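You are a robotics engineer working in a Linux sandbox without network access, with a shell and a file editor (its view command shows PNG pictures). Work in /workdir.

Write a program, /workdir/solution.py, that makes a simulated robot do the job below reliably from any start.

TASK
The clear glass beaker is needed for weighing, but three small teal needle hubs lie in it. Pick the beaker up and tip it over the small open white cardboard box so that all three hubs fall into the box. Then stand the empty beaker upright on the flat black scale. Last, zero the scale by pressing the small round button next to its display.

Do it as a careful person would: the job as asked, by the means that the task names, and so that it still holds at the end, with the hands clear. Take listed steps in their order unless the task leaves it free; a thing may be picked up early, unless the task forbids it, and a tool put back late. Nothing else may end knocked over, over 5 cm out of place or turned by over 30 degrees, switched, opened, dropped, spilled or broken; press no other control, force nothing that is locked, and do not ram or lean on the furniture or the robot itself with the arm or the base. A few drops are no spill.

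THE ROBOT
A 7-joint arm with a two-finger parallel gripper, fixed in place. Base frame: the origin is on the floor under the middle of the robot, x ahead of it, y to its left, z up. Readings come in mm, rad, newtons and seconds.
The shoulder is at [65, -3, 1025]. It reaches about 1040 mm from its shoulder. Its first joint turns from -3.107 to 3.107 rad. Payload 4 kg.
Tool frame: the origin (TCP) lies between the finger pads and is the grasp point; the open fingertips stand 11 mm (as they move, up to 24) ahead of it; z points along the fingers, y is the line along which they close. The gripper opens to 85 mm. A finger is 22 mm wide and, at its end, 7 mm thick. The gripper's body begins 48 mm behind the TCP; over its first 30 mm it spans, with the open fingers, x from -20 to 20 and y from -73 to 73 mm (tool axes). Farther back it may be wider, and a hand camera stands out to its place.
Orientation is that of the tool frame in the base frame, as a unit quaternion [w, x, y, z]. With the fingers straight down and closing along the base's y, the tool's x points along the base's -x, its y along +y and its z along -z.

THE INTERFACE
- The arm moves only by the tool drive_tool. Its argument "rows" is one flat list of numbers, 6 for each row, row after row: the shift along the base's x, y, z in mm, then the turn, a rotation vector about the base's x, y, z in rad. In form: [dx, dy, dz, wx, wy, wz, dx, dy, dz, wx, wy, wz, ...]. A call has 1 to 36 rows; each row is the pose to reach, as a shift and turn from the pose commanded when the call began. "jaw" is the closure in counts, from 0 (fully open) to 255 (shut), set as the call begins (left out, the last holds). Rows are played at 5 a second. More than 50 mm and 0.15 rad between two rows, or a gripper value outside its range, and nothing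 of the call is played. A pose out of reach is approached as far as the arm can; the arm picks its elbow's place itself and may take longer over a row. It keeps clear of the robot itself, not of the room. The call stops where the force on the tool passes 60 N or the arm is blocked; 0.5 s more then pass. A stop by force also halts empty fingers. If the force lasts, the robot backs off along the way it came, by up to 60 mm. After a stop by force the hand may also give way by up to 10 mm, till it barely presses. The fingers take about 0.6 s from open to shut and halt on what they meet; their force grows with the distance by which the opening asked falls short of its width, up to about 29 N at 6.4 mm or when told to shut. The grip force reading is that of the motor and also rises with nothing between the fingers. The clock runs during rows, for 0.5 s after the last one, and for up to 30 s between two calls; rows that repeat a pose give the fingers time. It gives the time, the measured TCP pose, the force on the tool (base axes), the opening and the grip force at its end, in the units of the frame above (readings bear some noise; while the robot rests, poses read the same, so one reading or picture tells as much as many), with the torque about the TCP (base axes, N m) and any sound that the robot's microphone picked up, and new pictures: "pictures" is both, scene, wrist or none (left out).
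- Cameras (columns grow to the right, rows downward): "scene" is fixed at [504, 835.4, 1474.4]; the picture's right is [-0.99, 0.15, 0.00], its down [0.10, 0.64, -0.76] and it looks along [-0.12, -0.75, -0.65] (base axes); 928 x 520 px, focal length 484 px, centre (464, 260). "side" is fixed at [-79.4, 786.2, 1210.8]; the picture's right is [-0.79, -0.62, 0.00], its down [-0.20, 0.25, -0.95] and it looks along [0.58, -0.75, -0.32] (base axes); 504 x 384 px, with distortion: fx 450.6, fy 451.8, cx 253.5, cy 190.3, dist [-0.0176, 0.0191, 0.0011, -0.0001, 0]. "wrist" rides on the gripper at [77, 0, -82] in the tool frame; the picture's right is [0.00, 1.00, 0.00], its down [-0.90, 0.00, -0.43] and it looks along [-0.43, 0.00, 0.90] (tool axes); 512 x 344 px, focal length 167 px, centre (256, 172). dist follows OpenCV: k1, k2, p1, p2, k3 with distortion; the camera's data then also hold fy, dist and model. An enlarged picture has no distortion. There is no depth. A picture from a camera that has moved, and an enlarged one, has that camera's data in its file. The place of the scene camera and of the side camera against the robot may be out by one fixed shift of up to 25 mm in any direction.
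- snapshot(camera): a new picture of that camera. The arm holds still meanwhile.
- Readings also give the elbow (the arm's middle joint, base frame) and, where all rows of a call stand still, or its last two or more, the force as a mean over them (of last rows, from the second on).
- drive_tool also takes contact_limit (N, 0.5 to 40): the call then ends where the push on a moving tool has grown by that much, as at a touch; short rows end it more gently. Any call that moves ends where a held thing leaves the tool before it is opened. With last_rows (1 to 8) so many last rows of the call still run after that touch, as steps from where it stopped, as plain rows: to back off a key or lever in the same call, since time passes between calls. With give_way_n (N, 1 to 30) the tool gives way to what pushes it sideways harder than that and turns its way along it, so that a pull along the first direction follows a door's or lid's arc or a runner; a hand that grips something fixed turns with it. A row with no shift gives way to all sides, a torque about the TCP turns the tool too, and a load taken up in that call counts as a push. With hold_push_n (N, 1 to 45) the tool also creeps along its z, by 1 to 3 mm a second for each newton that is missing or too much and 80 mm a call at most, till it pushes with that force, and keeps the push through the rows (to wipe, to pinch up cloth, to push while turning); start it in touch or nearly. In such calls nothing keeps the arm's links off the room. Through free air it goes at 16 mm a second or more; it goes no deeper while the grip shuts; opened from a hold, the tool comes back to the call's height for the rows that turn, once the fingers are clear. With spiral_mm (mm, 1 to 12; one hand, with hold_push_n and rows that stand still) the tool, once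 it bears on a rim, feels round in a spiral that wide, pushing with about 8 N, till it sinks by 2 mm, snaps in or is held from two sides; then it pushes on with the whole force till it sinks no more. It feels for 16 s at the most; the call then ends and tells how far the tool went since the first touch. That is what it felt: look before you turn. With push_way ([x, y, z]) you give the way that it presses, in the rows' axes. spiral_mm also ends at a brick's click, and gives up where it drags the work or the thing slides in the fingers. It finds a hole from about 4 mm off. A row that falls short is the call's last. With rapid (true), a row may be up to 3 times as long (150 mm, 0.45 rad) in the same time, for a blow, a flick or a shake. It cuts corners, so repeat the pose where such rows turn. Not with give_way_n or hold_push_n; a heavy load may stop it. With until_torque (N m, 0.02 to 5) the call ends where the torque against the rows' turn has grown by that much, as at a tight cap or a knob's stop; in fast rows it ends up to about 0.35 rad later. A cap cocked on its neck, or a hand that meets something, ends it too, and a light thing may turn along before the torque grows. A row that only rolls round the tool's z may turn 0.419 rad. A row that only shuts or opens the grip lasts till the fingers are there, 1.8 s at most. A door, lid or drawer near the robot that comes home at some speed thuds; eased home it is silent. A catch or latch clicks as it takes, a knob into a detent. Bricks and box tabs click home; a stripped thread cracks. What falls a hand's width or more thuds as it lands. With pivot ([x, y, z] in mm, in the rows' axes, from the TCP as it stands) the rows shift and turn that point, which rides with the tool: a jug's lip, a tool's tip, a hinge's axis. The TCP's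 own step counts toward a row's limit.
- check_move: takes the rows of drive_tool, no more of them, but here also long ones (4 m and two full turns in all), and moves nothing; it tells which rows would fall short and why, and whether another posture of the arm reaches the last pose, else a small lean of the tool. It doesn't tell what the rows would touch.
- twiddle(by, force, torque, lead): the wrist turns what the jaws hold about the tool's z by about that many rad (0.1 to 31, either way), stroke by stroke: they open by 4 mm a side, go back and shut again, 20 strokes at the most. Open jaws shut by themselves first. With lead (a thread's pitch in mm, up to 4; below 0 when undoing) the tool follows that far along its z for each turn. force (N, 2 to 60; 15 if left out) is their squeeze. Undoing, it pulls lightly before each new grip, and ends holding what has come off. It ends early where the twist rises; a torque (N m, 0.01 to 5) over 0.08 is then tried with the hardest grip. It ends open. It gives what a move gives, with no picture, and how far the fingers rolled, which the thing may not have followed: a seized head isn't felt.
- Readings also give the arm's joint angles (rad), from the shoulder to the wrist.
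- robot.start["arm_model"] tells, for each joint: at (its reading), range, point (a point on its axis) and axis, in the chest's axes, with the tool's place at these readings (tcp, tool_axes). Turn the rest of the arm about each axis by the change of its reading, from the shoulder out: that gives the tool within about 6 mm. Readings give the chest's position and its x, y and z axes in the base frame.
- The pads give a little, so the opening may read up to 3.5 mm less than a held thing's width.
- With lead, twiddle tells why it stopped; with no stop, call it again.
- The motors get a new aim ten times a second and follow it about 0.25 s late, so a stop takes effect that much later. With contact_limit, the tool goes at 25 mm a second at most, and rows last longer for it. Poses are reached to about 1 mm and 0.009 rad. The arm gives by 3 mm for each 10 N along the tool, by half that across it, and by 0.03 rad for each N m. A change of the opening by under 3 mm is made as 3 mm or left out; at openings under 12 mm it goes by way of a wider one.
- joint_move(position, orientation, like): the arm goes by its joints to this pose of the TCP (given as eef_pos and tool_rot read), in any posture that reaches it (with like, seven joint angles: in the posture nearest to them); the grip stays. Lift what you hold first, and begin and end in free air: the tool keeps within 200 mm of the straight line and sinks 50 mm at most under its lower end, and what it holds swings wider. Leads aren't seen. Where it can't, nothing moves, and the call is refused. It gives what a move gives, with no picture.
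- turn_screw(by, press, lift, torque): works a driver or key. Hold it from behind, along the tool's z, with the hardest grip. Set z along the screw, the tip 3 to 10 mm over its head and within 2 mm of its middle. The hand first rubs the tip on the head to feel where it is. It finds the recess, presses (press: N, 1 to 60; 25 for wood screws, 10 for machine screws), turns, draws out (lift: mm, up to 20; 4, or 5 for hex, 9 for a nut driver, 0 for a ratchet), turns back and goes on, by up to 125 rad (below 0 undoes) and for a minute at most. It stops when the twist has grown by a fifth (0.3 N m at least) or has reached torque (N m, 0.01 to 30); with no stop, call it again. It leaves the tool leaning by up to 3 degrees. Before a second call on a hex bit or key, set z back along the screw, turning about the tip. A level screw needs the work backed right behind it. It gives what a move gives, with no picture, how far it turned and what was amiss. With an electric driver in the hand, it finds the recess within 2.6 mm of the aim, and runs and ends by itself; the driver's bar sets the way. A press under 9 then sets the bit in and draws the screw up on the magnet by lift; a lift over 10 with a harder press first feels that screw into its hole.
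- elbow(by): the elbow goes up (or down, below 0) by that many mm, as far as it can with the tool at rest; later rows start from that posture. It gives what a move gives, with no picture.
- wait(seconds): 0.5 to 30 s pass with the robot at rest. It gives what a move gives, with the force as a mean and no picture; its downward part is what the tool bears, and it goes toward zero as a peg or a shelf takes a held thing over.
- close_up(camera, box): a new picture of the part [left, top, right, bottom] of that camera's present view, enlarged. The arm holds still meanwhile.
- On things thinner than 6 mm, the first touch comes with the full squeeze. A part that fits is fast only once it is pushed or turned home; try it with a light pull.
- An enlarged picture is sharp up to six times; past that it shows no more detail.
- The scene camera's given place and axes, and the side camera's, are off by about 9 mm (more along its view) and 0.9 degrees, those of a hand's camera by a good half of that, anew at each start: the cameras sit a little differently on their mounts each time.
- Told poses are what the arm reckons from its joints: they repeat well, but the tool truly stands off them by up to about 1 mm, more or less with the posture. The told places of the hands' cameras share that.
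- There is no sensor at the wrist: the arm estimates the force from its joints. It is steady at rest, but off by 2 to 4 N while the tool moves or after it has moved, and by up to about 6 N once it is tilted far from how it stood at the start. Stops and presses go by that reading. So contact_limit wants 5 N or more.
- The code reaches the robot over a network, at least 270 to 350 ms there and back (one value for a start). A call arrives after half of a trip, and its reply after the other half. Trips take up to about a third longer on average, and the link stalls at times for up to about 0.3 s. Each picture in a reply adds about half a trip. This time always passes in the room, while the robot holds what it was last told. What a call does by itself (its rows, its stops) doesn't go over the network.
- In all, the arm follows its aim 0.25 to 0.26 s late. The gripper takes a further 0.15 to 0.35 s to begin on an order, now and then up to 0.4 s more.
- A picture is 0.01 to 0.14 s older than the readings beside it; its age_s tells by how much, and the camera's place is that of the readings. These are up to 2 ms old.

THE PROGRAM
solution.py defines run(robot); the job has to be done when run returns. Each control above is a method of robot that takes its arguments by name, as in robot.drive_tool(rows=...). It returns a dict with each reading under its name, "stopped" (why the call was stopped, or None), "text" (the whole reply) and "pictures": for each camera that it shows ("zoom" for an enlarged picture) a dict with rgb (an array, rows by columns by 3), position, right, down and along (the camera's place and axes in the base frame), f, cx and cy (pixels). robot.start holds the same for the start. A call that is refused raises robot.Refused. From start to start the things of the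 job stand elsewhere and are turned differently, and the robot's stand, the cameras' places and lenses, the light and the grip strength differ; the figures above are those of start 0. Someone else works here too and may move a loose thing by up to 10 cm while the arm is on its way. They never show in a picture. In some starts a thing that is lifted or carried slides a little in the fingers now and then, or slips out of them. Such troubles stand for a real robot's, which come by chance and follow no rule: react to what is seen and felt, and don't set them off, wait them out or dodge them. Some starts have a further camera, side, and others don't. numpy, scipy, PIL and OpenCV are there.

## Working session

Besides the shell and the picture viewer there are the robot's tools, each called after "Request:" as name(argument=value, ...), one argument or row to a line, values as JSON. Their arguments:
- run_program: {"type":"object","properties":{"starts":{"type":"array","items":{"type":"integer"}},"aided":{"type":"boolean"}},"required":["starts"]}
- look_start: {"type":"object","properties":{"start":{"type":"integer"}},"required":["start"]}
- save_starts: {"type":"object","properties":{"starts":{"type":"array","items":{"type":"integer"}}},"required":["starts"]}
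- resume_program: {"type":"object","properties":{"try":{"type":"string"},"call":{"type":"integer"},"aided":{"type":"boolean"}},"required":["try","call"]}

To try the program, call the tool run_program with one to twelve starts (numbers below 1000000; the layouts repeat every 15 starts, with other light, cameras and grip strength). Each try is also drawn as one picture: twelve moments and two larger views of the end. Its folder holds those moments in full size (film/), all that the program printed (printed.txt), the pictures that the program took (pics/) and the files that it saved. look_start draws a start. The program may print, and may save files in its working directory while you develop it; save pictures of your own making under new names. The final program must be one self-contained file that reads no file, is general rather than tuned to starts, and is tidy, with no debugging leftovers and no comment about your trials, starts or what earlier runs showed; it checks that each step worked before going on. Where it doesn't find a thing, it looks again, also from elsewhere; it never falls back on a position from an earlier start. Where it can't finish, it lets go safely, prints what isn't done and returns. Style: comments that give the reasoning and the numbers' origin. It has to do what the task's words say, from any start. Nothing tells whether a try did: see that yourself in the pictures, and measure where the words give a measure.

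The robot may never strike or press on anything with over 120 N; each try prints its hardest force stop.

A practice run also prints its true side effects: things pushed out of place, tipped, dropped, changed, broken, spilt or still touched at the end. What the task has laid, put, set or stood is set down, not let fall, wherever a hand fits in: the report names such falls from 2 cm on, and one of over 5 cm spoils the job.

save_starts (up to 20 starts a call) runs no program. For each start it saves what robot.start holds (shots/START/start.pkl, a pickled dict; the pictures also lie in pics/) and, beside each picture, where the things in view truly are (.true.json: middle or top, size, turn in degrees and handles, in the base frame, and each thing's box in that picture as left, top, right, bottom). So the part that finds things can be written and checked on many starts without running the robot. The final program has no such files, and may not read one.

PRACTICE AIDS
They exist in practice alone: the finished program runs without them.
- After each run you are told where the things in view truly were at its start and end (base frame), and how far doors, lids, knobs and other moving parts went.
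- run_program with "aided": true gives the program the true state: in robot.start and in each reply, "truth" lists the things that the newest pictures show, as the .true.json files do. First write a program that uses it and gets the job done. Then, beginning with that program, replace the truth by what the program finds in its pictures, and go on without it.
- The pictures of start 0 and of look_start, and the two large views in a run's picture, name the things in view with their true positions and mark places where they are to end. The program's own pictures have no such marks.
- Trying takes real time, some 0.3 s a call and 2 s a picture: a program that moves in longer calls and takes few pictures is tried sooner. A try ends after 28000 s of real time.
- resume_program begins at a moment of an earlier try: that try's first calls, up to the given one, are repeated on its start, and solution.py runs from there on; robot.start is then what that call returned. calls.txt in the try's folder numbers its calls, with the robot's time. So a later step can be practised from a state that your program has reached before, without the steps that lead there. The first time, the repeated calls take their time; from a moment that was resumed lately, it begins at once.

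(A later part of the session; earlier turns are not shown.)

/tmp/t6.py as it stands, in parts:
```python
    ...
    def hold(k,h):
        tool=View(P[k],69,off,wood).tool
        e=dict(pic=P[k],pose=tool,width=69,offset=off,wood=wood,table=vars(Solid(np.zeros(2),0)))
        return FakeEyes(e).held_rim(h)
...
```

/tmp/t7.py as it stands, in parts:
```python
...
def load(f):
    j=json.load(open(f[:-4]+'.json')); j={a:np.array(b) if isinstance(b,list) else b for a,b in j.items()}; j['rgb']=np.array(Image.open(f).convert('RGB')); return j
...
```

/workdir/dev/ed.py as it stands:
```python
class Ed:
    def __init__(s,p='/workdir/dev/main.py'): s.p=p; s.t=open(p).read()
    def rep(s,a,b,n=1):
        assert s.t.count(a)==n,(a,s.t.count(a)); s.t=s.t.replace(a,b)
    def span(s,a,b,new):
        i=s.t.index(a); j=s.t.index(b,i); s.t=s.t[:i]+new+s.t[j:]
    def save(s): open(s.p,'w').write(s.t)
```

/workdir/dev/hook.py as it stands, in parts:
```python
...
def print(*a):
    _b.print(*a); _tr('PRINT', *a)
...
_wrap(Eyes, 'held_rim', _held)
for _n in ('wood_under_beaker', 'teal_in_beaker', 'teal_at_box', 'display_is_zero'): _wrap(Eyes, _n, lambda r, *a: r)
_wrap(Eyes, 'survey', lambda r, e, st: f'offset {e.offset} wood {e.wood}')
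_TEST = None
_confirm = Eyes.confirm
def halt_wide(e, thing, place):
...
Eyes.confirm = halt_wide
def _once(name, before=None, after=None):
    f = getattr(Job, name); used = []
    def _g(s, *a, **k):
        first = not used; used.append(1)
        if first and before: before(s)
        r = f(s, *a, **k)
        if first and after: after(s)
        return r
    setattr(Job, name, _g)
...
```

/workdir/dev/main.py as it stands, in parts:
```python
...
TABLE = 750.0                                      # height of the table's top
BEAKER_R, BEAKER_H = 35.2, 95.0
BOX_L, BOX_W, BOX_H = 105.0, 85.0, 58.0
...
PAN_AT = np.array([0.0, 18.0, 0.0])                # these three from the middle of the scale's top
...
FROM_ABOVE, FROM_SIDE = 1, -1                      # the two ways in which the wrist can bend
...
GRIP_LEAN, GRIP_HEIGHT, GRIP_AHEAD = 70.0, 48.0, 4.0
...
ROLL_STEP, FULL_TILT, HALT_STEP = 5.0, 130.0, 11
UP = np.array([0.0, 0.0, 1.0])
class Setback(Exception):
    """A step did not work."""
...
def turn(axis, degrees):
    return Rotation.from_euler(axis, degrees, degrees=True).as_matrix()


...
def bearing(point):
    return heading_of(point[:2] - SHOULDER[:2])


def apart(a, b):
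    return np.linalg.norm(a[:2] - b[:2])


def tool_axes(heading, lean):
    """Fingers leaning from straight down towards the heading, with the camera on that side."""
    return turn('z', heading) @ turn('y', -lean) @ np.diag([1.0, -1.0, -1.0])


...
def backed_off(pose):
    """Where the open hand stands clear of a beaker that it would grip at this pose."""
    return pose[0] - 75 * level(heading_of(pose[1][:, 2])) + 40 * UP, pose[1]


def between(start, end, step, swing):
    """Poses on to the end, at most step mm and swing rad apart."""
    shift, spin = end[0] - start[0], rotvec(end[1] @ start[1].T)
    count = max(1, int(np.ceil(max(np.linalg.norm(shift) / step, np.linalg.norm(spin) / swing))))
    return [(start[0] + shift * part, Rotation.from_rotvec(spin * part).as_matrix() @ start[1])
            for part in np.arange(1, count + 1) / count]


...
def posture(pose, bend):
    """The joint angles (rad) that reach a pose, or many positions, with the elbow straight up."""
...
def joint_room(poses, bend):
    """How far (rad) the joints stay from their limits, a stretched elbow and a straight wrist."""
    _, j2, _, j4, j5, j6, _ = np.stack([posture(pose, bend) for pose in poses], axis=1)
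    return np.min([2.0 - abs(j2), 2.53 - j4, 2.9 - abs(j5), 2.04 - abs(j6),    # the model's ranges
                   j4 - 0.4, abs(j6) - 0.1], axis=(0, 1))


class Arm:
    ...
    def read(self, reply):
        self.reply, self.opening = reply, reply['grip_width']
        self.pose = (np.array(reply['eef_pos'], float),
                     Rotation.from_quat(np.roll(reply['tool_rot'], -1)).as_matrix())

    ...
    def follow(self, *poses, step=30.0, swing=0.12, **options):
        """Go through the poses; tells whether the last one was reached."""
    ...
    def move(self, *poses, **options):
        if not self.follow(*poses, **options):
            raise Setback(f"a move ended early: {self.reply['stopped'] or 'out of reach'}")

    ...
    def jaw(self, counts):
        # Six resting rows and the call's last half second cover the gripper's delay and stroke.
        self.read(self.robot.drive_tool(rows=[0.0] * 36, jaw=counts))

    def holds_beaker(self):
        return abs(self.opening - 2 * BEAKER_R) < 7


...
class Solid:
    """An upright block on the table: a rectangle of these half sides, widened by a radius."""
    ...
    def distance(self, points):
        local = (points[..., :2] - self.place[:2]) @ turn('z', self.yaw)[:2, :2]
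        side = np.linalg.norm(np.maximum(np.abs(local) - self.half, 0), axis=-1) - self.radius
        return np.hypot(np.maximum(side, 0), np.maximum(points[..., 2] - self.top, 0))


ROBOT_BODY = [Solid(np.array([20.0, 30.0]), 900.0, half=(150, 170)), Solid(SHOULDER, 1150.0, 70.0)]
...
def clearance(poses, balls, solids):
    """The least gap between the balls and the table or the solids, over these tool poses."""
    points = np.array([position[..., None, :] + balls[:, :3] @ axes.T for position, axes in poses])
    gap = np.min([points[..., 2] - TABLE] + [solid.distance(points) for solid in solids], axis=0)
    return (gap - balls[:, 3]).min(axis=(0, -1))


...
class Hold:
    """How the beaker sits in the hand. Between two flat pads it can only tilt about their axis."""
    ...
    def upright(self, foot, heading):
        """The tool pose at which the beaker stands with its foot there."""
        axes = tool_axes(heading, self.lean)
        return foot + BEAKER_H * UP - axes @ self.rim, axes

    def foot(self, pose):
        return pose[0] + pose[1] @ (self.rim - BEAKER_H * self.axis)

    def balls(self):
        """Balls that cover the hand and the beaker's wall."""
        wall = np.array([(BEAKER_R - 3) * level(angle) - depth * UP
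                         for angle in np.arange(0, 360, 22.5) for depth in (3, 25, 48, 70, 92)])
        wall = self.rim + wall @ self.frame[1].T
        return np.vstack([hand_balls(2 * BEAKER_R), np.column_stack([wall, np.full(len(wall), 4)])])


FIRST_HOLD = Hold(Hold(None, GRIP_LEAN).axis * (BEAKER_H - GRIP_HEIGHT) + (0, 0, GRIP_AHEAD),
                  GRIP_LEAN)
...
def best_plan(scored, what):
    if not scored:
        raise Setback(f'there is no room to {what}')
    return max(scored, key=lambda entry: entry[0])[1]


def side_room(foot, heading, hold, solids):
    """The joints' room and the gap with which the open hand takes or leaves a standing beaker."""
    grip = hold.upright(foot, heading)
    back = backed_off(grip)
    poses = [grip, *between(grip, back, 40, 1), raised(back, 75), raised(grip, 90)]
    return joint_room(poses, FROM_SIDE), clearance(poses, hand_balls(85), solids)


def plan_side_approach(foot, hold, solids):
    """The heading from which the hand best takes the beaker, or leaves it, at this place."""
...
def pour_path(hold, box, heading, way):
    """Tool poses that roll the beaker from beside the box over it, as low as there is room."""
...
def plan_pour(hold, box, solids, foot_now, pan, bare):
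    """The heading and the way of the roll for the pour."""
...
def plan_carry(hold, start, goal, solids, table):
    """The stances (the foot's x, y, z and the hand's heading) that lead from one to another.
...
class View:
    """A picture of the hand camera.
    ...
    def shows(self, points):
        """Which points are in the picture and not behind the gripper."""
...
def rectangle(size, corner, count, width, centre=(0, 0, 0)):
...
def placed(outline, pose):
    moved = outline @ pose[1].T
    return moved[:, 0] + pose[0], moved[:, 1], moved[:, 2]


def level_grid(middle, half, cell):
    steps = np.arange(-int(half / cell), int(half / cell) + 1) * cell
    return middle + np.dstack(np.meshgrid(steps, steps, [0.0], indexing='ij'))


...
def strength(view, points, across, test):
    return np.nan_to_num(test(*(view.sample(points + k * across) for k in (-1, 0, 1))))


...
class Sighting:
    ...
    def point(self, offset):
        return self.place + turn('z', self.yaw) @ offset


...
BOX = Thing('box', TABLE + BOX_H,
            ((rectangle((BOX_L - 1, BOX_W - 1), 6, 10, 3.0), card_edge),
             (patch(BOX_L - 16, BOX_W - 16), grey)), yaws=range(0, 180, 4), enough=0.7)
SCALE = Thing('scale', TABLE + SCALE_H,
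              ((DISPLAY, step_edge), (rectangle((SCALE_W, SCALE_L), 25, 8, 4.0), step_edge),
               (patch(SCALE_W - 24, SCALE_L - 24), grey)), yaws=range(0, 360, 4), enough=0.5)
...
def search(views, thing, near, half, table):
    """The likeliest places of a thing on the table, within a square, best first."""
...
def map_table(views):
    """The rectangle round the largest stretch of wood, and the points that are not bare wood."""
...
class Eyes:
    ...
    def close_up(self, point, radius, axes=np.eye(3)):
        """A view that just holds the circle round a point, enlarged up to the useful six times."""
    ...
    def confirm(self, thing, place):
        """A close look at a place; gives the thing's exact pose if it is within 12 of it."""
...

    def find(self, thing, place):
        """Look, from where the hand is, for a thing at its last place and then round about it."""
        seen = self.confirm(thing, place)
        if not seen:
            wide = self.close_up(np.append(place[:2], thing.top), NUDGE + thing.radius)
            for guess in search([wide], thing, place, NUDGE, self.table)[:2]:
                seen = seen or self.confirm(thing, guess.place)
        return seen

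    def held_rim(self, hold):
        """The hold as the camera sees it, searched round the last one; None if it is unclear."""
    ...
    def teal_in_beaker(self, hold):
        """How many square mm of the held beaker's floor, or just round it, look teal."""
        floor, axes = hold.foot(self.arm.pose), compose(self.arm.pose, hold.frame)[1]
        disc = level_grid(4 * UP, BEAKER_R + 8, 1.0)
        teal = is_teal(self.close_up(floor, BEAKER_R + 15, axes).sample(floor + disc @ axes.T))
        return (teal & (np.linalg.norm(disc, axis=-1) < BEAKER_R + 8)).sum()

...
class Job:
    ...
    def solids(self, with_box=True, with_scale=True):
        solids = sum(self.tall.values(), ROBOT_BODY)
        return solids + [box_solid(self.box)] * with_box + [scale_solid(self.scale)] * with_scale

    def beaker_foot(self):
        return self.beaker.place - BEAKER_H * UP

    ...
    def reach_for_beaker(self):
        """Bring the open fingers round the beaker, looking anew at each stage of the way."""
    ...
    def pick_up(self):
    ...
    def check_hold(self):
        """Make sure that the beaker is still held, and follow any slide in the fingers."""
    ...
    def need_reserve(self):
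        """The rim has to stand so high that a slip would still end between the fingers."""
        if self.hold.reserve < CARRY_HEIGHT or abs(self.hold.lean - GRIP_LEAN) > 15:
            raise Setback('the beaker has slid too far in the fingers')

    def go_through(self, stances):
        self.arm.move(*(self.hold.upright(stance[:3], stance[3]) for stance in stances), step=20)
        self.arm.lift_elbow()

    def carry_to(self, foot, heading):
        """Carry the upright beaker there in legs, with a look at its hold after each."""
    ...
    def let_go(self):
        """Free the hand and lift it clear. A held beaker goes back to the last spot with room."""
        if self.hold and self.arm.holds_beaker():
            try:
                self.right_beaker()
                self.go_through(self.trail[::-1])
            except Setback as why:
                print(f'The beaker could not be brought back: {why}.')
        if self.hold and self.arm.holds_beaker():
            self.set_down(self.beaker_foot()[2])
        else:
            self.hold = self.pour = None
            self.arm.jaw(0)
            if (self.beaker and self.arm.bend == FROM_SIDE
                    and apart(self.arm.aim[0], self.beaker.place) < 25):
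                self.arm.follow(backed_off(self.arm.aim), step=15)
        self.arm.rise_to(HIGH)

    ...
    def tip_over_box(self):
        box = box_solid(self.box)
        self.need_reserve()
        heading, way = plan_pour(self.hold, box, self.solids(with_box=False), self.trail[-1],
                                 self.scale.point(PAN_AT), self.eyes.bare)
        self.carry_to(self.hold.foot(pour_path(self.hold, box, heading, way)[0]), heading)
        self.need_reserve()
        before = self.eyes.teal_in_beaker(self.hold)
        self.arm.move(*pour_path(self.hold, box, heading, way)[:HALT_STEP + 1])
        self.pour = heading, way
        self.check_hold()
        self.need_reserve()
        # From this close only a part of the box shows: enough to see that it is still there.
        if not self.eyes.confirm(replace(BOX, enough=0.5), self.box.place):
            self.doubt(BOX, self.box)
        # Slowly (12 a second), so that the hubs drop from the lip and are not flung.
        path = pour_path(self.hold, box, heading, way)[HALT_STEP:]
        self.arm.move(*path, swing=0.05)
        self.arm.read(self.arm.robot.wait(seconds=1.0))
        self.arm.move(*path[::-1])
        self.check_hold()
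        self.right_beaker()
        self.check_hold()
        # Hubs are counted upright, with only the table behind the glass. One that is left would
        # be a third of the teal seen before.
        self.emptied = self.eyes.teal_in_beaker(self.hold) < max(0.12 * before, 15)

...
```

```bash
cd /workdir && python3 - <<'E'
import pickle,glob,re,os,numpy as np,sys
sys.path.insert(0,'dev')
LAY=pickle.load(open('dev/layouts.pkl','rb'))
n=0
for d in sorted(glob.glob('runs/*_start*')):
    if not os.path.exists(d+'/trace.txt'): continue
    t=open(d+'/trace.txt').read(); s=int(d.split('start')[1])%15
    m=re.search(r'pick_up/jaw \[ *(\S+) +(\S+)',t)
    if not m: continue
    n+=1
    e=np.hypot(float(m[1])-LAY[s]['T']['lab beaker']['centre'][0],float(m[2])-LAY[s]['T']['lab beaker']['centre'][1])
    if e>12: print(d,e)
print(n)
E
cat > /tmp/p10.py <<'E'
import sys; sys.path.insert(0,'/workdir/dev')
import pickle,cv2,numpy as np,re,glob,os
from main import *
def A(v,place,yaw):
    sc=1; shifts=level_grid(place,4,1).reshape(-1,3)
    for outline,test in ((rectangle((BOX_L-1,BOX_W-1),6,10,2),card_edge),BOX.parts[1]):
        p,_,ac=placed(outline,(0,turn('z',yaw))); pts=shifts[:,None]+p
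        sh=v.shows(pts); sc=sc*(np.clip(strength(v,pts,ac,test),0,1)*sh).sum(1)/np.maximum(sh.sum(1),len(outline)/3)
    return sc.max()
def A3(v,place,yaw):
    sc=1; shifts=level_grid(place,4,1).reshape(-1,3)
    for outline,test in BOX.parts:
        p,_,ac=placed(outline,(0,turn('z',yaw))); pts=shifts[:,None]+p
        sh=v.shows(pts); sc=sc*(np.clip(strength(v,pts,ac,test),0,1)*sh).sum(1)/np.maximum(sh.sum(1),len(outline)/3)
    return sc.max()
for d in sorted(glob.glob('/workdir/runs/02[79]_start*')+glob.glob('/workdir/runs/03[2356]_start*')):
    L=pickle.load(open(d+'/log.pkl','rb')); t=open(d+'/trace.txt').read(); o=[]
    for m in re.finditer(r'^(FAKE box)|^confirm \[(\d+)\] box (?:\[ *(\S+) +(\S+) +\S+ *\] yaw (\S+)|NONE)',t,re.M):
        if m[1]: p=p-(45,50,0); o.append('FAKE'); continue
        l=L[int(m[2])]
        if 'tip_over' not in l['tag']:
            if m[3]: p=np.array([float(m[3]),float(m[4]),808.]); yaw=float(m[5])
        else:
            v=View(l['pic'],l['width'],l['offset'],l['wood'],max(.6,.4*l['pic']['f']/np.linalg.norm(p-l['pic']['position']))); o.append(f'{A(v,p,yaw):.2f}/{A3(v,p,yaw):.2f}')
    print(os.path.basename(d),*o)
E
python3 /tmp/p10.py
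```

```text
61
027_start3 1.00/1.00
027_start4 0.87/0.90 0.82/0.92 0.90/0.94 0.90/0.93 0.89/0.93
027_start417 0.95/0.95 0.96/0.97 0.95/0.98 0.98/0.98 0.96/0.96 0.95/0.93 0.97/0.94
027_start6 0.92/0.99
029_start0 0.83/0.89
029_start1 0.79/0.81
029_start14 0.89/0.93
029_start2 0.94/0.95
029_start305 0.89/0.93
029_start4 1.00/0.99
029_start417 0.86/0.94
029_start424 0.94/0.94
029_start5 0.89/0.92
029_start8 0.87/0.87
032_start3 0.94/0.96
032_start424 0.97/1.00
032_start7 0.86/0.89
033_start3 0.93/0.92
033_start424 0.91/0.93
035_start10 FAKE 0.24/0.32
035_start13 FAKE 0.82/0.86
035_start3 FAKE 0.10/0.14 0.86/0.95
035_start9 FAKE 0.27/0.30 0.84/0.89
036_start0 0.84/0.88
036_start11 0.80/0.86
036_start12 0.80/0.83
036_start14 0.88/0.90
036_start2 0.94/0.94
036_start5 0.91/0.91
036_start6 1.00/1.00
036_start8 0.88/0.87
```

```bash
cd /workdir && python3 - <<'E'
import sys; sys.path.insert(0,'dev')
from ed import Ed
e=Ed()
e.rep('''    def find(self, thing, place):
''','''    def still_there(self, thing, last):
        """Whether the part of a thing that is in view lies within 4 of where it was last seen."""
        view = self.close_up(last.place, thing.radius + 15)
        places, score = level_grid(last.place, 4, 1).reshape(-1, 1, 3), 1.0
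        for outline, test in thing.parts:
            points, _, across = placed(outline, (0, turn('z', last.yaw)))
            shown = view.shows(places + points)
            passed = shown * np.clip(strength(view, places + points, across, test), 0, 1)
            score = score * passed.sum(1) / np.maximum(shown.sum(1), len(outline) / 3)
        return score.max() >= thing.enough

    def find(self, thing, place):
''')
e.rep('''        # From this close only a part of the box shows: enough to see that it is still there.
        if not self.eyes.confirm(replace(BOX, enough=0.5), self.box.place):
''','''        if not self.eyes.still_there(BOX, self.box):
''')
e.rep('''                self.go_through(self.trail[::-1])
''','''                # If it is at that spot already, a beaker that has slid is not lifted again.
                if apart(self.trail[0], self.hold.foot(self.arm.aim)) > 20:
                    self.go_through(self.trail[::-1])
''')
e.save()
t=open('dev/hook.py').read()
i=t.index("_confirm = Eyes.confirm"); j=t.index("def _once"); t=t[:i]+t[j:]
t=t.replace("for _n in ('wood_under_beaker',","for _n in ('still_there', 'wood_under_beaker',")
open('dev/hook.py','w').write(t)
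E
cat > /tmp/p11.py <<'E'
import sys; sys.path.insert(0,'/workdir/dev')
import pickle,cv2,numpy as np,time
from main import *
from multiprocessing import Pool
np.set_printoptions(suppress=True,precision=0,linewidth=200)
LAY=pickle.load(open('/workdir/dev/layouts.pkl','rb'))
MAP={}
for n,l in LAY.items(): MAP[n]=map_table([View(p,85,l['offset'],l['wood']) for p in l['wide']])
if __name__=='__main__' and len(sys.argv)<2:
    for n,l in LAY.items():
        T=l['T']; s=np.array(T['kitchen scale']['centre']); t=MAP[n][0]
        print(n,'scale',s[:2],'beaker rel',(T['lab beaker']['centre']-s)[:2],'box rel',(T['needle box']['centre']-s)[:2],'table',t.place,t.half,round(t.yaw))
E
python3 /tmp/p11.py; nproc
```

```text
0 scale [465. 410.] beaker rel [ -51. -489.] box rel [ 171. -493.] table [695. 210.] [345. 360.] 0
1 scale [465. 410.] beaker rel [ -53. -362.] box rel [ 157. -511.] table [695. 210.] [360. 345.] 90
2 scale [515. 410.] beaker rel [  19. -491.] box rel [ 274. -415.] table [715. 210.] [325. 360.] 0
3 scale [465. 410.] beaker rel [ 112. -479.] box rel [  82. -346.] table [695. 210.] [345. 360.] 0
4 scale [415. 410.] beaker rel [  -2. -407.] box rel [ 318. -462.] table [655. 210.] [360. 385.] 90
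5 scale [515. 410.] beaker rel [  85. -345.] box rel [ 208. -368.] table [715. 205.] [365. 325.] 90
6 scale [465. 460.] beaker rel [  33. -462.] box rel [ 366. -471.] table [695. 235.] [335. 345.] 90
7 scale [465. 360.] beaker rel [  20. -504.] box rel [ 200. -423.] table [695. 185.] [385. 345.] 90
8 scale [415. 410.] beaker rel [ 126. -340.] box rel [ 157. -494.] table [670. 210.] [360. 370.] 90
9 scale [415. 410.] beaker rel [  90. -490.] box rel [ 224. -452.] table [660. 210.] [360. 380.] 90
10 scale [465. 460.] beaker rel [ -34. -450.] box rel [ 243. -470.] table [695. 235.] [345. 335.] 0
11 scale [465. 360.] beaker rel [ 141. -376.] box rel [ 164. -503.] table [695. 185.] [385. 345.] 90
12 scale [465. 360.] beaker rel [   8. -528.] box rel [ 164. -498.] table [695. 185.] [385. 345.] 90
13 scale [465. 360.] beaker rel [  18. -498.] box rel [ 223. -516.] table [695. 185.] [385. 345.] 90
14 scale [465. 410.] beaker rel [ 218. -332.] box rel [  78. -453.] table [695. 210.] [345. 360.] 0
2
```

```bash
cd /workdir && cat >> /tmp/p11.py <<'E'
def one(seed):
    rng=np.random.default_rng(seed); n=rng.integers(15); T=LAY[n]['T']; P=lambda k:np.array(T[k]['centre'],float); table,cov=MAP[n]
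    s=P('kitchen scale')
    tall=[Solid(P('sharps bin'),TABLE+170,75),Solid(P('alcohol bottle'),TABLE+120,31),Solid(P('alcohol bottle'),TABLE+151,17)]+ROBOT_BODY
    while True:
        foot=np.array([s[0]+rng.uniform(-70,240),s[1]+rng.uniform(-535,-320),TABLE])
        box=Solid(np.array([s[0]+rng.uniform(60,380),s[1]+rng.uniform(-525,-330),808]),BOX.top,half=(BOX_L/2,BOX_W/2),yaw=rng.uniform(0,180))
        if box.distance(foot)>BEAKER_R+25: break
    old=Solid(P('needle box'),900,45,half=(BOX_L/2,BOX_W/2),yaw=T['needle box']['yaw'])
    c=cov[(old.distance(cov)>0)|(table.distance(cov)>0)]; g=level_grid(box.place,80,10).reshape(-1,3); c=np.vstack([c,g[box.distance(g)<10]])
    bare=lambda p:np.linalg.norm(c[:,:2]-p[:2],axis=1).min()
    scale=Solid(s,SCALE.top,half=(85,110)); H=FIRST_HOLD; pan=s+PAN_AT+9*UP
    tag=f'{seed} lay {n} beaker {foot[:2]} box {box.place[:2]} {box.yaw:.0f}'
    try:
        h0=plan_side_approach(foot,H,tall+[box,scale]); h2=plan_side_approach(pan,H,tall+[box,scale])
        plan=plan_pour(H,box,tall+[scale],foot,pan,bare); path=pour_path(H,box,*plan); s1=np.append(H.foot(path[0]),plan[0])
        r1=plan_carry(H,np.append(foot+35*UP,h0),s1,tall+[box],table); r2=plan_carry(H,s1,np.append(pan+17*UP,h2),tall+[box],table)
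    except Setback as e: return tag+f' FAIL {e}',None
    poses=[H.upright(q[:3],q[3]) for q in r1+r2]; fine=[q for a,b in zip(poses,poses[1:]) for q in between(a,b,8,0.03)]
    edge=max(replace(table,half=table.half-80).distance(q[:3]*(1,1,0)) for q in r1[3:]+r2)
    return tag,(max(q[2] for q in r1+r2)-TABLE,clearance(fine,H.balls(),tall+[box]),joint_room(fine,FROM_SIDE),bare(s1),90-edge,len(r1+r2),side_room(foot,h0,H,tall+[box,scale])[1])
if __name__=='__main__' and len(sys.argv)>1:
    R=Pool(2).map(one,range(int(sys.argv[1]),int(sys.argv[2])))
    for t,v in R:
        if v is None: print(t)
        elif v[0]>40 or v[1]<12 or v[2]<0.05 or v[3]<30 or v[4]<35 or v[6]<8: print(t,'z %.0f gap %.0f room %.2f bare %.0f edge %.0f n %d side %.0f'%v)
    print(len(R))
E
OMP_NUM_THREADS=1 timeout 570 python3 /tmp/p11.py 0 200
```

```text
55 lay 14 beaker [613.  79.] box [547. -19.] 61 FAIL there is no room to reach the beaker from the side
94 lay 0 beaker [639.  30.] box [540. -51.] 47 z 35 gap 25 room 0.15 bare 62 edge 71 n 41 side 3
97 lay 2 beaker [579. -13.] box [888. -80.] 134 z 35 gap 25 room 0.16 bare 27 edge 90 n 39 side 26
179 lay 14 beaker [687.  82.] box [566.  28.] 26 FAIL there is no room to reach the beaker from the side
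200
```

```bash
cd /workdir && cat > /tmp/p12.py <<'E'
import sys; sys.path.insert(0,'/workdir/dev')
import pickle,cv2,numpy as np,time
from main import *
np.set_printoptions(suppress=True,precision=0,linewidth=200)
LAY=pickle.load(open('/workdir/dev/layouts.pkl','rb'))
def mkhold(lean,h): return Hold(Hold(None,lean).axis*(BEAKER_H-h)+(0,0,GRIP_AHEAD),lean)
HS={'70/48':FIRST_HOLD,'70/58':mkhold(70,58),'62/48':mkhold(62,48),'62/56':mkhold(62,56),'56/48':mkhold(56,48),'56/56':mkhold(56,56)}
fails={k:0 for k in HS}; N=0; bad=[]
for seed in range(900):
    rng=np.random.default_rng(seed); n=rng.integers(15); T=LAY[n]['T']; P=lambda k:np.array(T[k]['centre'],float)
    s=P('kitchen scale')
    tall=[Solid(P('sharps bin'),TABLE+170,75),Solid(P('alcohol bottle'),TABLE+120,31),Solid(P('alcohol bottle'),TABLE+151,17)]+ROBOT_BODY
    while True:
        foot=np.array([s[0]+rng.uniform(-70,240),s[1]+rng.uniform(-535,-320),TABLE])
        box=Solid(np.array([s[0]+rng.uniform(60,380),s[1]+rng.uniform(-525,-330),808]),BOX.top,half=(BOX_L/2,BOX_W/2),yaw=rng.uniform(0,180))
        if box.distance(foot)>BEAKER_R+25: break
    N+=1
    if box.place[0]>foot[0]+20: continue
    sol=tall+[box,Solid(s,SCALE.top,half=(85,110))]
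    def best(H):
        r=[(side_room(foot,bearing(foot)+o,H,sol),o) for o in range(-120,121,5)]
        return max((g,o) for (room,g),o in r if room>0.05)
    if best(FIRST_HOLD)[0]<3:
        print(seed,n,foot[:2],box.place[:2],f'gap {box.distance(foot)-BEAKER_R:.0f}',' '.join('%s %.0f@%d'%(k,*best(H)) for k,H in HS.items()))
print(N)
E
time python3 /tmp/p12.py
```

```text
55 14 [613.  79.] [547. -19.] gap 30 70/48 -7@-40 70/58 0@-40 62/48 -3@-40 62/56 4@-40 56/48 0@-40 56/56 6@80
179 14 [687.  82.] [566.  28.] gap 44 70/48 -5@50 70/58 1@55 62/48 -1@55 62/56 5@55 56/48 3@55 56/56 10@55
318 1 [632.  80.] [558. -27.] gap 28 70/48 -1@-35 70/58 0@-35 62/48 -1@-35 62/56 4@80 56/48 3@80 56/56 9@80
349 11 [692.  13.] [560. -65.] gap 52 70/48 2@0 70/58 9@0 62/48 10@0 62/56 16@-5 56/48 15@0 56/56 21@-5
484 14 [679.  63.] [598. -22.] gap 36 70/48 -12@-10 70/58 -2@-10 62/48 -3@0 62/56 4@0 56/48 2@0 56/56 8@0
491 5 [742. -58.] [604. -70.] gap 37 70/48 -2@50 70/58 7@45 62/48 6@-65 62/56 12@45 56/48 11@-70 56/56 15@45
598 1 [698. -67.] [552. -73.] gap 47 70/48 1@85 70/58 8@50 62/48 11@-65 62/56 16@-65 56/48 18@-70 56/56 21@-70
664 9 [600. -27.] [482. -88.] gap 34 70/48 -1@-50 70/58 4@-50 62/48 5@-55 62/56 8@100 56/48 8@-75 56/56 11@60
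804 6 [610. 134.] [562.  24.] gap 27 70/48 -2@-45 70/58 0@-45 62/48 -2@-45 62/56 3@20 56/48 1@20 56/56 8@20
900
real	0m6.071s
user	0m6.120s
sys	0m0.076s
```

```bash
cd /workdir && cp dev/main.py dev/main_v7a.py && python3 - <<'E'
import sys; sys.path.insert(0,'dev')
from ed import Ed
e=Ed()
e.span("# The grip. At 70 from the vertical","# The foot's height on the way",
"""GRIP_LEAN = 70.0                                   # from the vertical; the wrist clears the table

""")
e.rep("""pads' lowest corner under it

GRIP_LEAN""","""pads' lowest corner under it
GRIP_LEAN""")
e.span("FIRST_HOLD = Hold(","# --------------------------------------------------------------------------------------- plans",
'''def fresh_hold(lean, height, ahead):
    return Hold(Hold(None, lean).axis * (BEAKER_H - height) + (0, 0, ahead), lean)


# 48 up the beaker is just above its centre of mass and leaves 47 to slide; 4 ahead keeps the wall
# off the palm. The second grip reaches over the box, and is the steepest that can still pour.
GRIPS = fresh_hold(GRIP_LEAN, 48, 4), fresh_hold(62, 55, 8)


''')
e.span("def plan_side_approach(","def pour_path(",
'''def plan_side_approach(foot, holds, solids):
    """The first of these holds that has room at a place, and the hand's best heading for it."""
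    scored = []
    for hold in holds:
        for offset in np.arange(-120, 121, 5.0):
            heading = bearing(foot) + offset
            room, gap = side_room(foot, heading, hold, solids)
            if room > 0.05 and gap > 0:
                score = min(gap, 25) + 60 * min(room, 0.25) - 0.06 * abs(offset)
                scored.append((score, (hold, heading)))
        if scored:
            break
    return best_plan(scored, 'reach the beaker from the side')


''')
e.rep("""        self.first_seen = None                       # the hold as it looked right after gripping
""","""        self.skew = None                             # the fit's error in rim and lean at the grip
""")
e.span("    def reach_for_beaker(self):","        back = backed_off(grip())",
'''    def reach_for_beaker(self, hold, heading):
        """Bring the open fingers round the beaker, looking anew at each stage of the way."""
        def grip():
            return hold.upright(self.beaker_foot(), heading)
''')
e.span("    def pick_up(self):","        self.trail = [np.append(self.beaker_foot()",
'''    def pick_up(self):
        hold, heading = plan_side_approach(self.beaker_foot(), GRIPS, self.solids())
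        self.reach_for_beaker(hold, heading)
        self.arm.jaw(255)
        if not self.arm.holds_beaker():
            raise Setback('the fingers did not close on the beaker')
        # The spout and the flared lip skew the rim's fit a little, so only its changes count.
        self.hold, seen = hold, self.eyes.held_rim(hold) or hold
        self.skew = Hold(seen.rim - hold.rim, seen.lean - hold.lean)
''')
e.rep("CARRY_HEIGHT * UP, self.arm.heading)]","CARRY_HEIGHT * UP, heading)]")
e.span("        # The spout and the flared lip skew the fit a little, so only its changes count.\n        rim_error","            shift, tilt =",
'''        skew = self.skew
        seen = self.eyes.held_rim(Hold(self.hold.rim + skew.rim, self.hold.lean + skew.lean))
        if seen:
            hold = Hold(seen.rim - skew.rim, seen.lean - skew.lean)
''')
e.rep("        heading = plan_side_approach(pan, self.hold, self.solids())","        _, heading = plan_side_approach(pan, [self.hold], self.solids())")
e.span("    @property\n    def heading(self):","    def follow(","")
e.save()
E
grep -n "FIRST_HOLD\|first_seen\|arm.heading\|GRIP_HEIGHT\|GRIP_AHEAD" dev/main.py; sed -n 18,50p dev/main.py
cat > /tmp/p13.py <<'E'
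import sys; sys.path.insert(0,'/workdir/dev')
from main import *
box=Solid(np.array([700,-50,808.]),BOX.top,half=(BOX_L/2,BOX_W/2),yaw=20)
for H in GRIPS+(Hold(GRIPS[1].rim,58),Hold(GRIPS[1].rim,55),Hold(GRIPS[0].rim,80)):
    p=pour_path(H,box,0,1); print(H.lean,H.reserve,len(p),np.degrees(np.arccos((p[-1][1]@H.axis)[2])),np.abs(np.unwrap([posture(q,-1)[6] for q in p])).max())
E
python3 /tmp/p13.py
```

```text
# Measured sizes of the things. Their places are always taken from the pictures.
TABLE = 750.0                                      # height of the table's top
BEAKER_R, BEAKER_H = 35.2, 95.0
BOX_L, BOX_W, BOX_H = 105.0, 85.0, 58.0
SCALE_W, SCALE_L, SCALE_H = 170.0, 220.0, 18.0
PAN_AT = np.array([0.0, 18.0, 0.0])                # these three from the middle of the scale's top
DISPLAY_AT = np.array([0.0, -86.0, 0.0])
BUTTON_AT = np.array([55.0, -86.0, 3.0])
HIGH = TABLE + 280     # the tallest thing is 170 high, a joint move may sag by 50, fingers jut 24
NUDGE = 120.0          # a loose thing may have been moved by 100 since it was last seen

# The arm, from its model: the shoulder and the lengths on to elbow, wrist and tool.
SHOULDER = np.array([60.0, 0.0, 1025.0])
UPPER_ARM, FOREARM, HAND = 421.0, 314.0, 310.0
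FROM_ABOVE, FROM_SIDE = 1, -1                      # the two ways in which the wrist can bend
SHUT_TIP = 24.0                                    # how far shut fingers stand ahead of the TCP
PAD_BELOW = 14.0                                   # and the leaning pads' lowest corner under it
GRIP_LEAN = 70.0                                   # from the vertical; the wrist clears the table

# The foot's height on the way: it clears the scale, and a beaker that slips meets the table while
# it is still between the fingers.
CARRY_HEIGHT = 35.0

# The pour, in rolls of 5. At a tilt of 130 the wall slopes by 40, more than plastic holds on glass.
# It halts at 55, where nothing can fall out yet and the camera sees the box beside the beaker.
ROLL_STEP, FULL_TILT, HALT_STEP = 5.0, 130.0, 11

UP = np.array([0.0, 0.0, 1.0])


class Setback(Exception):
    """A step did not work."""
70.0 45.63191942669732 31 130.37156619081543 2.6323380220495487
62 36.24422749771287 35 131.03543119175478 2.9837363889477286
58 35.663207896527325 36 127.77984144320169 3.072912254272328
55 35.11323457484451 36 124.7953763573822 3.073811125132388
80 45.59137168090606 29 130.50535032741857 2.4553404644177115
```

```bash
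cd /workdir && python3 - <<'E'
import sys; sys.path.insert(0,'dev')
from ed import Ed
e=Ed()
e.rep("def pour_path(hold, box, heading, way):","def pour_path(hold, box, heading, way, lean):")
e.span("        # A beaker that has tilted in the fingers starts upright","        axis = axes @ hold.axis",
'''        # The beaker starts upright, however it sits; the hand then eases to the planned lean.
        axes = tool_axes(heading, np.interp(roll, (0, 60), (hold.lean, lean)))
        axes = axes @ turn('z', way * roll)
''')
e.rep('''    """The heading and the way of the roll for the pour."""
    scored = []
''','''    """The hand's heading, the way of its roll and its lean for the pour."""
    # Half a turn tilts the beaker by the hand's lean plus the hold's: a steep hold is made up for.
    lean, scored = max(GRIP_LEAN, 2 * GRIP_LEAN - hold.lean), []
''')
e.rep('''        heading = bearing(box.place) + offset
        for way in (-1, 1):
            path = pour_path(hold, box, heading, way)
''','''        for way in (-1, 1):
            plan = bearing(box.place) + offset, way, lean
            path = pour_path(hold, box, *plan)
''')
e.rep("0.06 * abs(offset), (heading, way)))","0.06 * abs(offset), plan))")
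e.rep("The second grip reaches over the box, and is the steepest that can still pour.","The second grip, steeper and higher, reaches over the box where that is close.")
e.span("        heading, way = plan_pour(","        self.check_hold()\n        self.need_reserve()\n        if not self.eyes.still",
'''        plan = plan_pour(self.hold, box, self.solids(with_box=False), self.trail[-1],
                         self.scale.point(PAN_AT), self.eyes.bare)
        self.carry_to(self.hold.foot(pour_path(self.hold, box, *plan)[0]), plan[0])
        self.need_reserve()
        before = self.eyes.teal_in_beaker(self.hold)
        self.arm.move(*pour_path(self.hold, box, *plan)[:HALT_STEP + 1])
        self.pour = plan
''')
e.rep("path = pour_path(self.hold, box, heading, way)[HALT_STEP:]","path = pour_path(self.hold, box, *plan)[HALT_STEP:]")
e.save()
E
sed -i 's/p=pour_path(H,box,0,1)/p=pour_path(H,box,0,1,max(70,140-H.lean))/' /tmp/p13.py; python3 /tmp/p13.py
python3 - <<'E'
t=open('/tmp/p11.py').read()
t=t.replace("H=FIRST_HOLD; ","").replace("h0=plan_side_approach(foot,H,tall+[box,scale]); h2=plan_side_approach(pan,H,tall+[box,scale])","H,h0=plan_side_approach(foot,GRIPS,tall+[box,scale]); _,h2=plan_side_approach(pan,[H],tall+[box,scale])")
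t=t.replace("range(int(sys.argv[1]),int(sys.argv[2]))","eval(sys.argv[1])")
open('/tmp/p11.py','w').write(t)
t=open('/tmp/p2.py').read()
t=t.replace("H=FIRST_HOLD","H=GRIPS[int(sys.argv[1])]").replace("h0=plan_side_approach(foot,H,tall+[box,scale]); h2=plan_side_approach(pan,H,tall+[box,scale])","_,h0=plan_side_approach(foot,[H],tall+[box,scale]); _,h2=plan_side_approach(pan,[H],tall+[box,scale])")
open('/tmp/p2.py','w').write(t)
E
python3 /tmp/p11.py "[55,179,318,349,484,491,598,664,804]"; python3 /tmp/p2.py 1
```

```text
70.0 45.63191942669732 31 130.37156619081543 2.6323380220495487
62 36.24422749771287 31 130.56700538440668 2.614970179967318
58 35.663207896527325 31 130.80852683207272 2.6082583445395873
55 35.11323457484451 31 131.04993210089594 2.60369399788298
80 45.59137168090606 29 130.50535032741857 2.4553404644177115
55 lay 14 beaker [613.  79.] box [547. -19.] 61 z 35 gap 27 room 0.09 bare 78 edge 90 n 37 side 4
179 lay 14 beaker [687.  82.] box [566.  28.] 26 z 35 gap 25 room 0.09 bare 61 edge 90 n 37 side 4
318 lay 1 beaker [632.  80.] box [558. -27.] 102 z 35 gap 26 room 0.17 bare 60 edge 90 n 20 side 1
349 lay 11 beaker [692.  13.] box [560. -65.] 179 z 35 gap 22 room 0.14 bare 64 edge 90 n 40 side 2
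484 lay 14 beaker [679.  63.] box [598. -22.] 122 z 35 gap 25 room 0.12 bare 73 edge 90 n 23 side 2
598 lay 1 beaker [698. -67.] box [552. -73.] 27 z 35 gap 23 room 0.10 bare 45 edge 45 n 33 side 1
664 lay 9 beaker [600. -27.] box [482. -88.] 79 z 35 gap 29 room 0.15 bare 61 edge 90 n 22 side 6
804 lay 6 beaker [610. 134.] box [562.  24.] 49 z 35 gap 27 room 0.13 bare 70 edge 90 n 24 side 3
9
0 h -73 -38/1 17 bare 71 pourgap 34 room 0.43  | n 13 zmax 35 gap 21 room 0.24 | n 21 zmax 35 gap 29 room 0.17 t 0.7 2.3
1 h -52 -40/1 17 bare 70 pourgap 34 room 0.40  | n 13 zmax 35 gap 21 room 0.19 | n 21 zmax 35 gap 29 room 0.17 t 0.7 2.0
2 h -55 30/1 18 bare 80 pourgap 34 room 0.58  | n 10 zmax 35 gap 22 room 0.21 | n 19 zmax 35 gap 33 room 0.13 t 0.8 2.2
3 h 42 52/-1 17 bare 91 pourgap 34 room 0.42  | n 5 zmax 35 gap 22 room 0.57 | n 30 zmax 35 gap 28 room 0.09 t 0.7 2.2
4 h -60 26/1 15 bare 82 pourgap 34 room 0.40  | n 12 zmax 35 gap 21 room 0.14 | n 23 zmax 35 gap 34 room 0.14 t 0.7 2.1
5 h -28 4/-1 18 bare 69 pourgap 34 room 0.44  | n 8 zmax 35 gap 21 room 0.20 | n 23 zmax 35 gap 27 room 0.12 t 0.7 2.0
6 h -50 14/1 25 bare 47 pourgap 34 room 0.50  | n 13 zmax 35 gap 22 room 0.25 | n 24 zmax 35 gap 31 room 0.13 t 0.6 2.1
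7 h -69 39/1 8 bare 86 pourgap 34 room 0.29  | n 14 zmax 35 gap 21 room 0.10 | n 19 zmax 35 gap 34 room 0.10 t 0.7 2.1
8 h 53 -39/1 15 bare 83 pourgap 34 room 0.26  | n 10 zmax 35 gap 20 room 0.11 | n 22 zmax 35 gap 30 room 0.15 t 0.7 2.1
9 h -55 -34/1 15 bare 70 pourgap 25 room 0.43  | n 13 zmax 35 gap 21 room 0.27 | n 24 zmax 35 gap 25 room 0.15 t 0.8 2.1
10 h -58 -1/1 25 bare 83 pourgap 34 room 0.39  | n 11 zmax 35 gap 21 room 0.22 | n 20 zmax 35 gap 33 room 0.13 t 0.7 2.1
11 h -37 -44/1 8 bare 70 pourgap 34 room 0.45  | n 5 zmax 35 gap 21 room 0.39 | n 22 zmax 35 gap 30 room 0.15 t 0.7 2.1
12 h -72 -44/1 8 bare 80 pourgap 34 room 0.44  | n 13 zmax 35 gap 21 room 0.26 | n 22 zmax 35 gap 28 room 0.15 t 0.7 2.0
13 h -68 -14/1 8 bare 83 pourgap 34 room 0.38  | n 10 zmax 35 gap 21 room 0.20 | n 22 zmax 35 gap 34 room 0.15 t 0.6 1.9
14 h -18 -50/1 17 bare 84 pourgap 27 room 0.40  | n 4 zmax 35 gap 20 room 0.50 | n 19 zmax 35 gap 28 room 0.17 t 0.7 2.0
```

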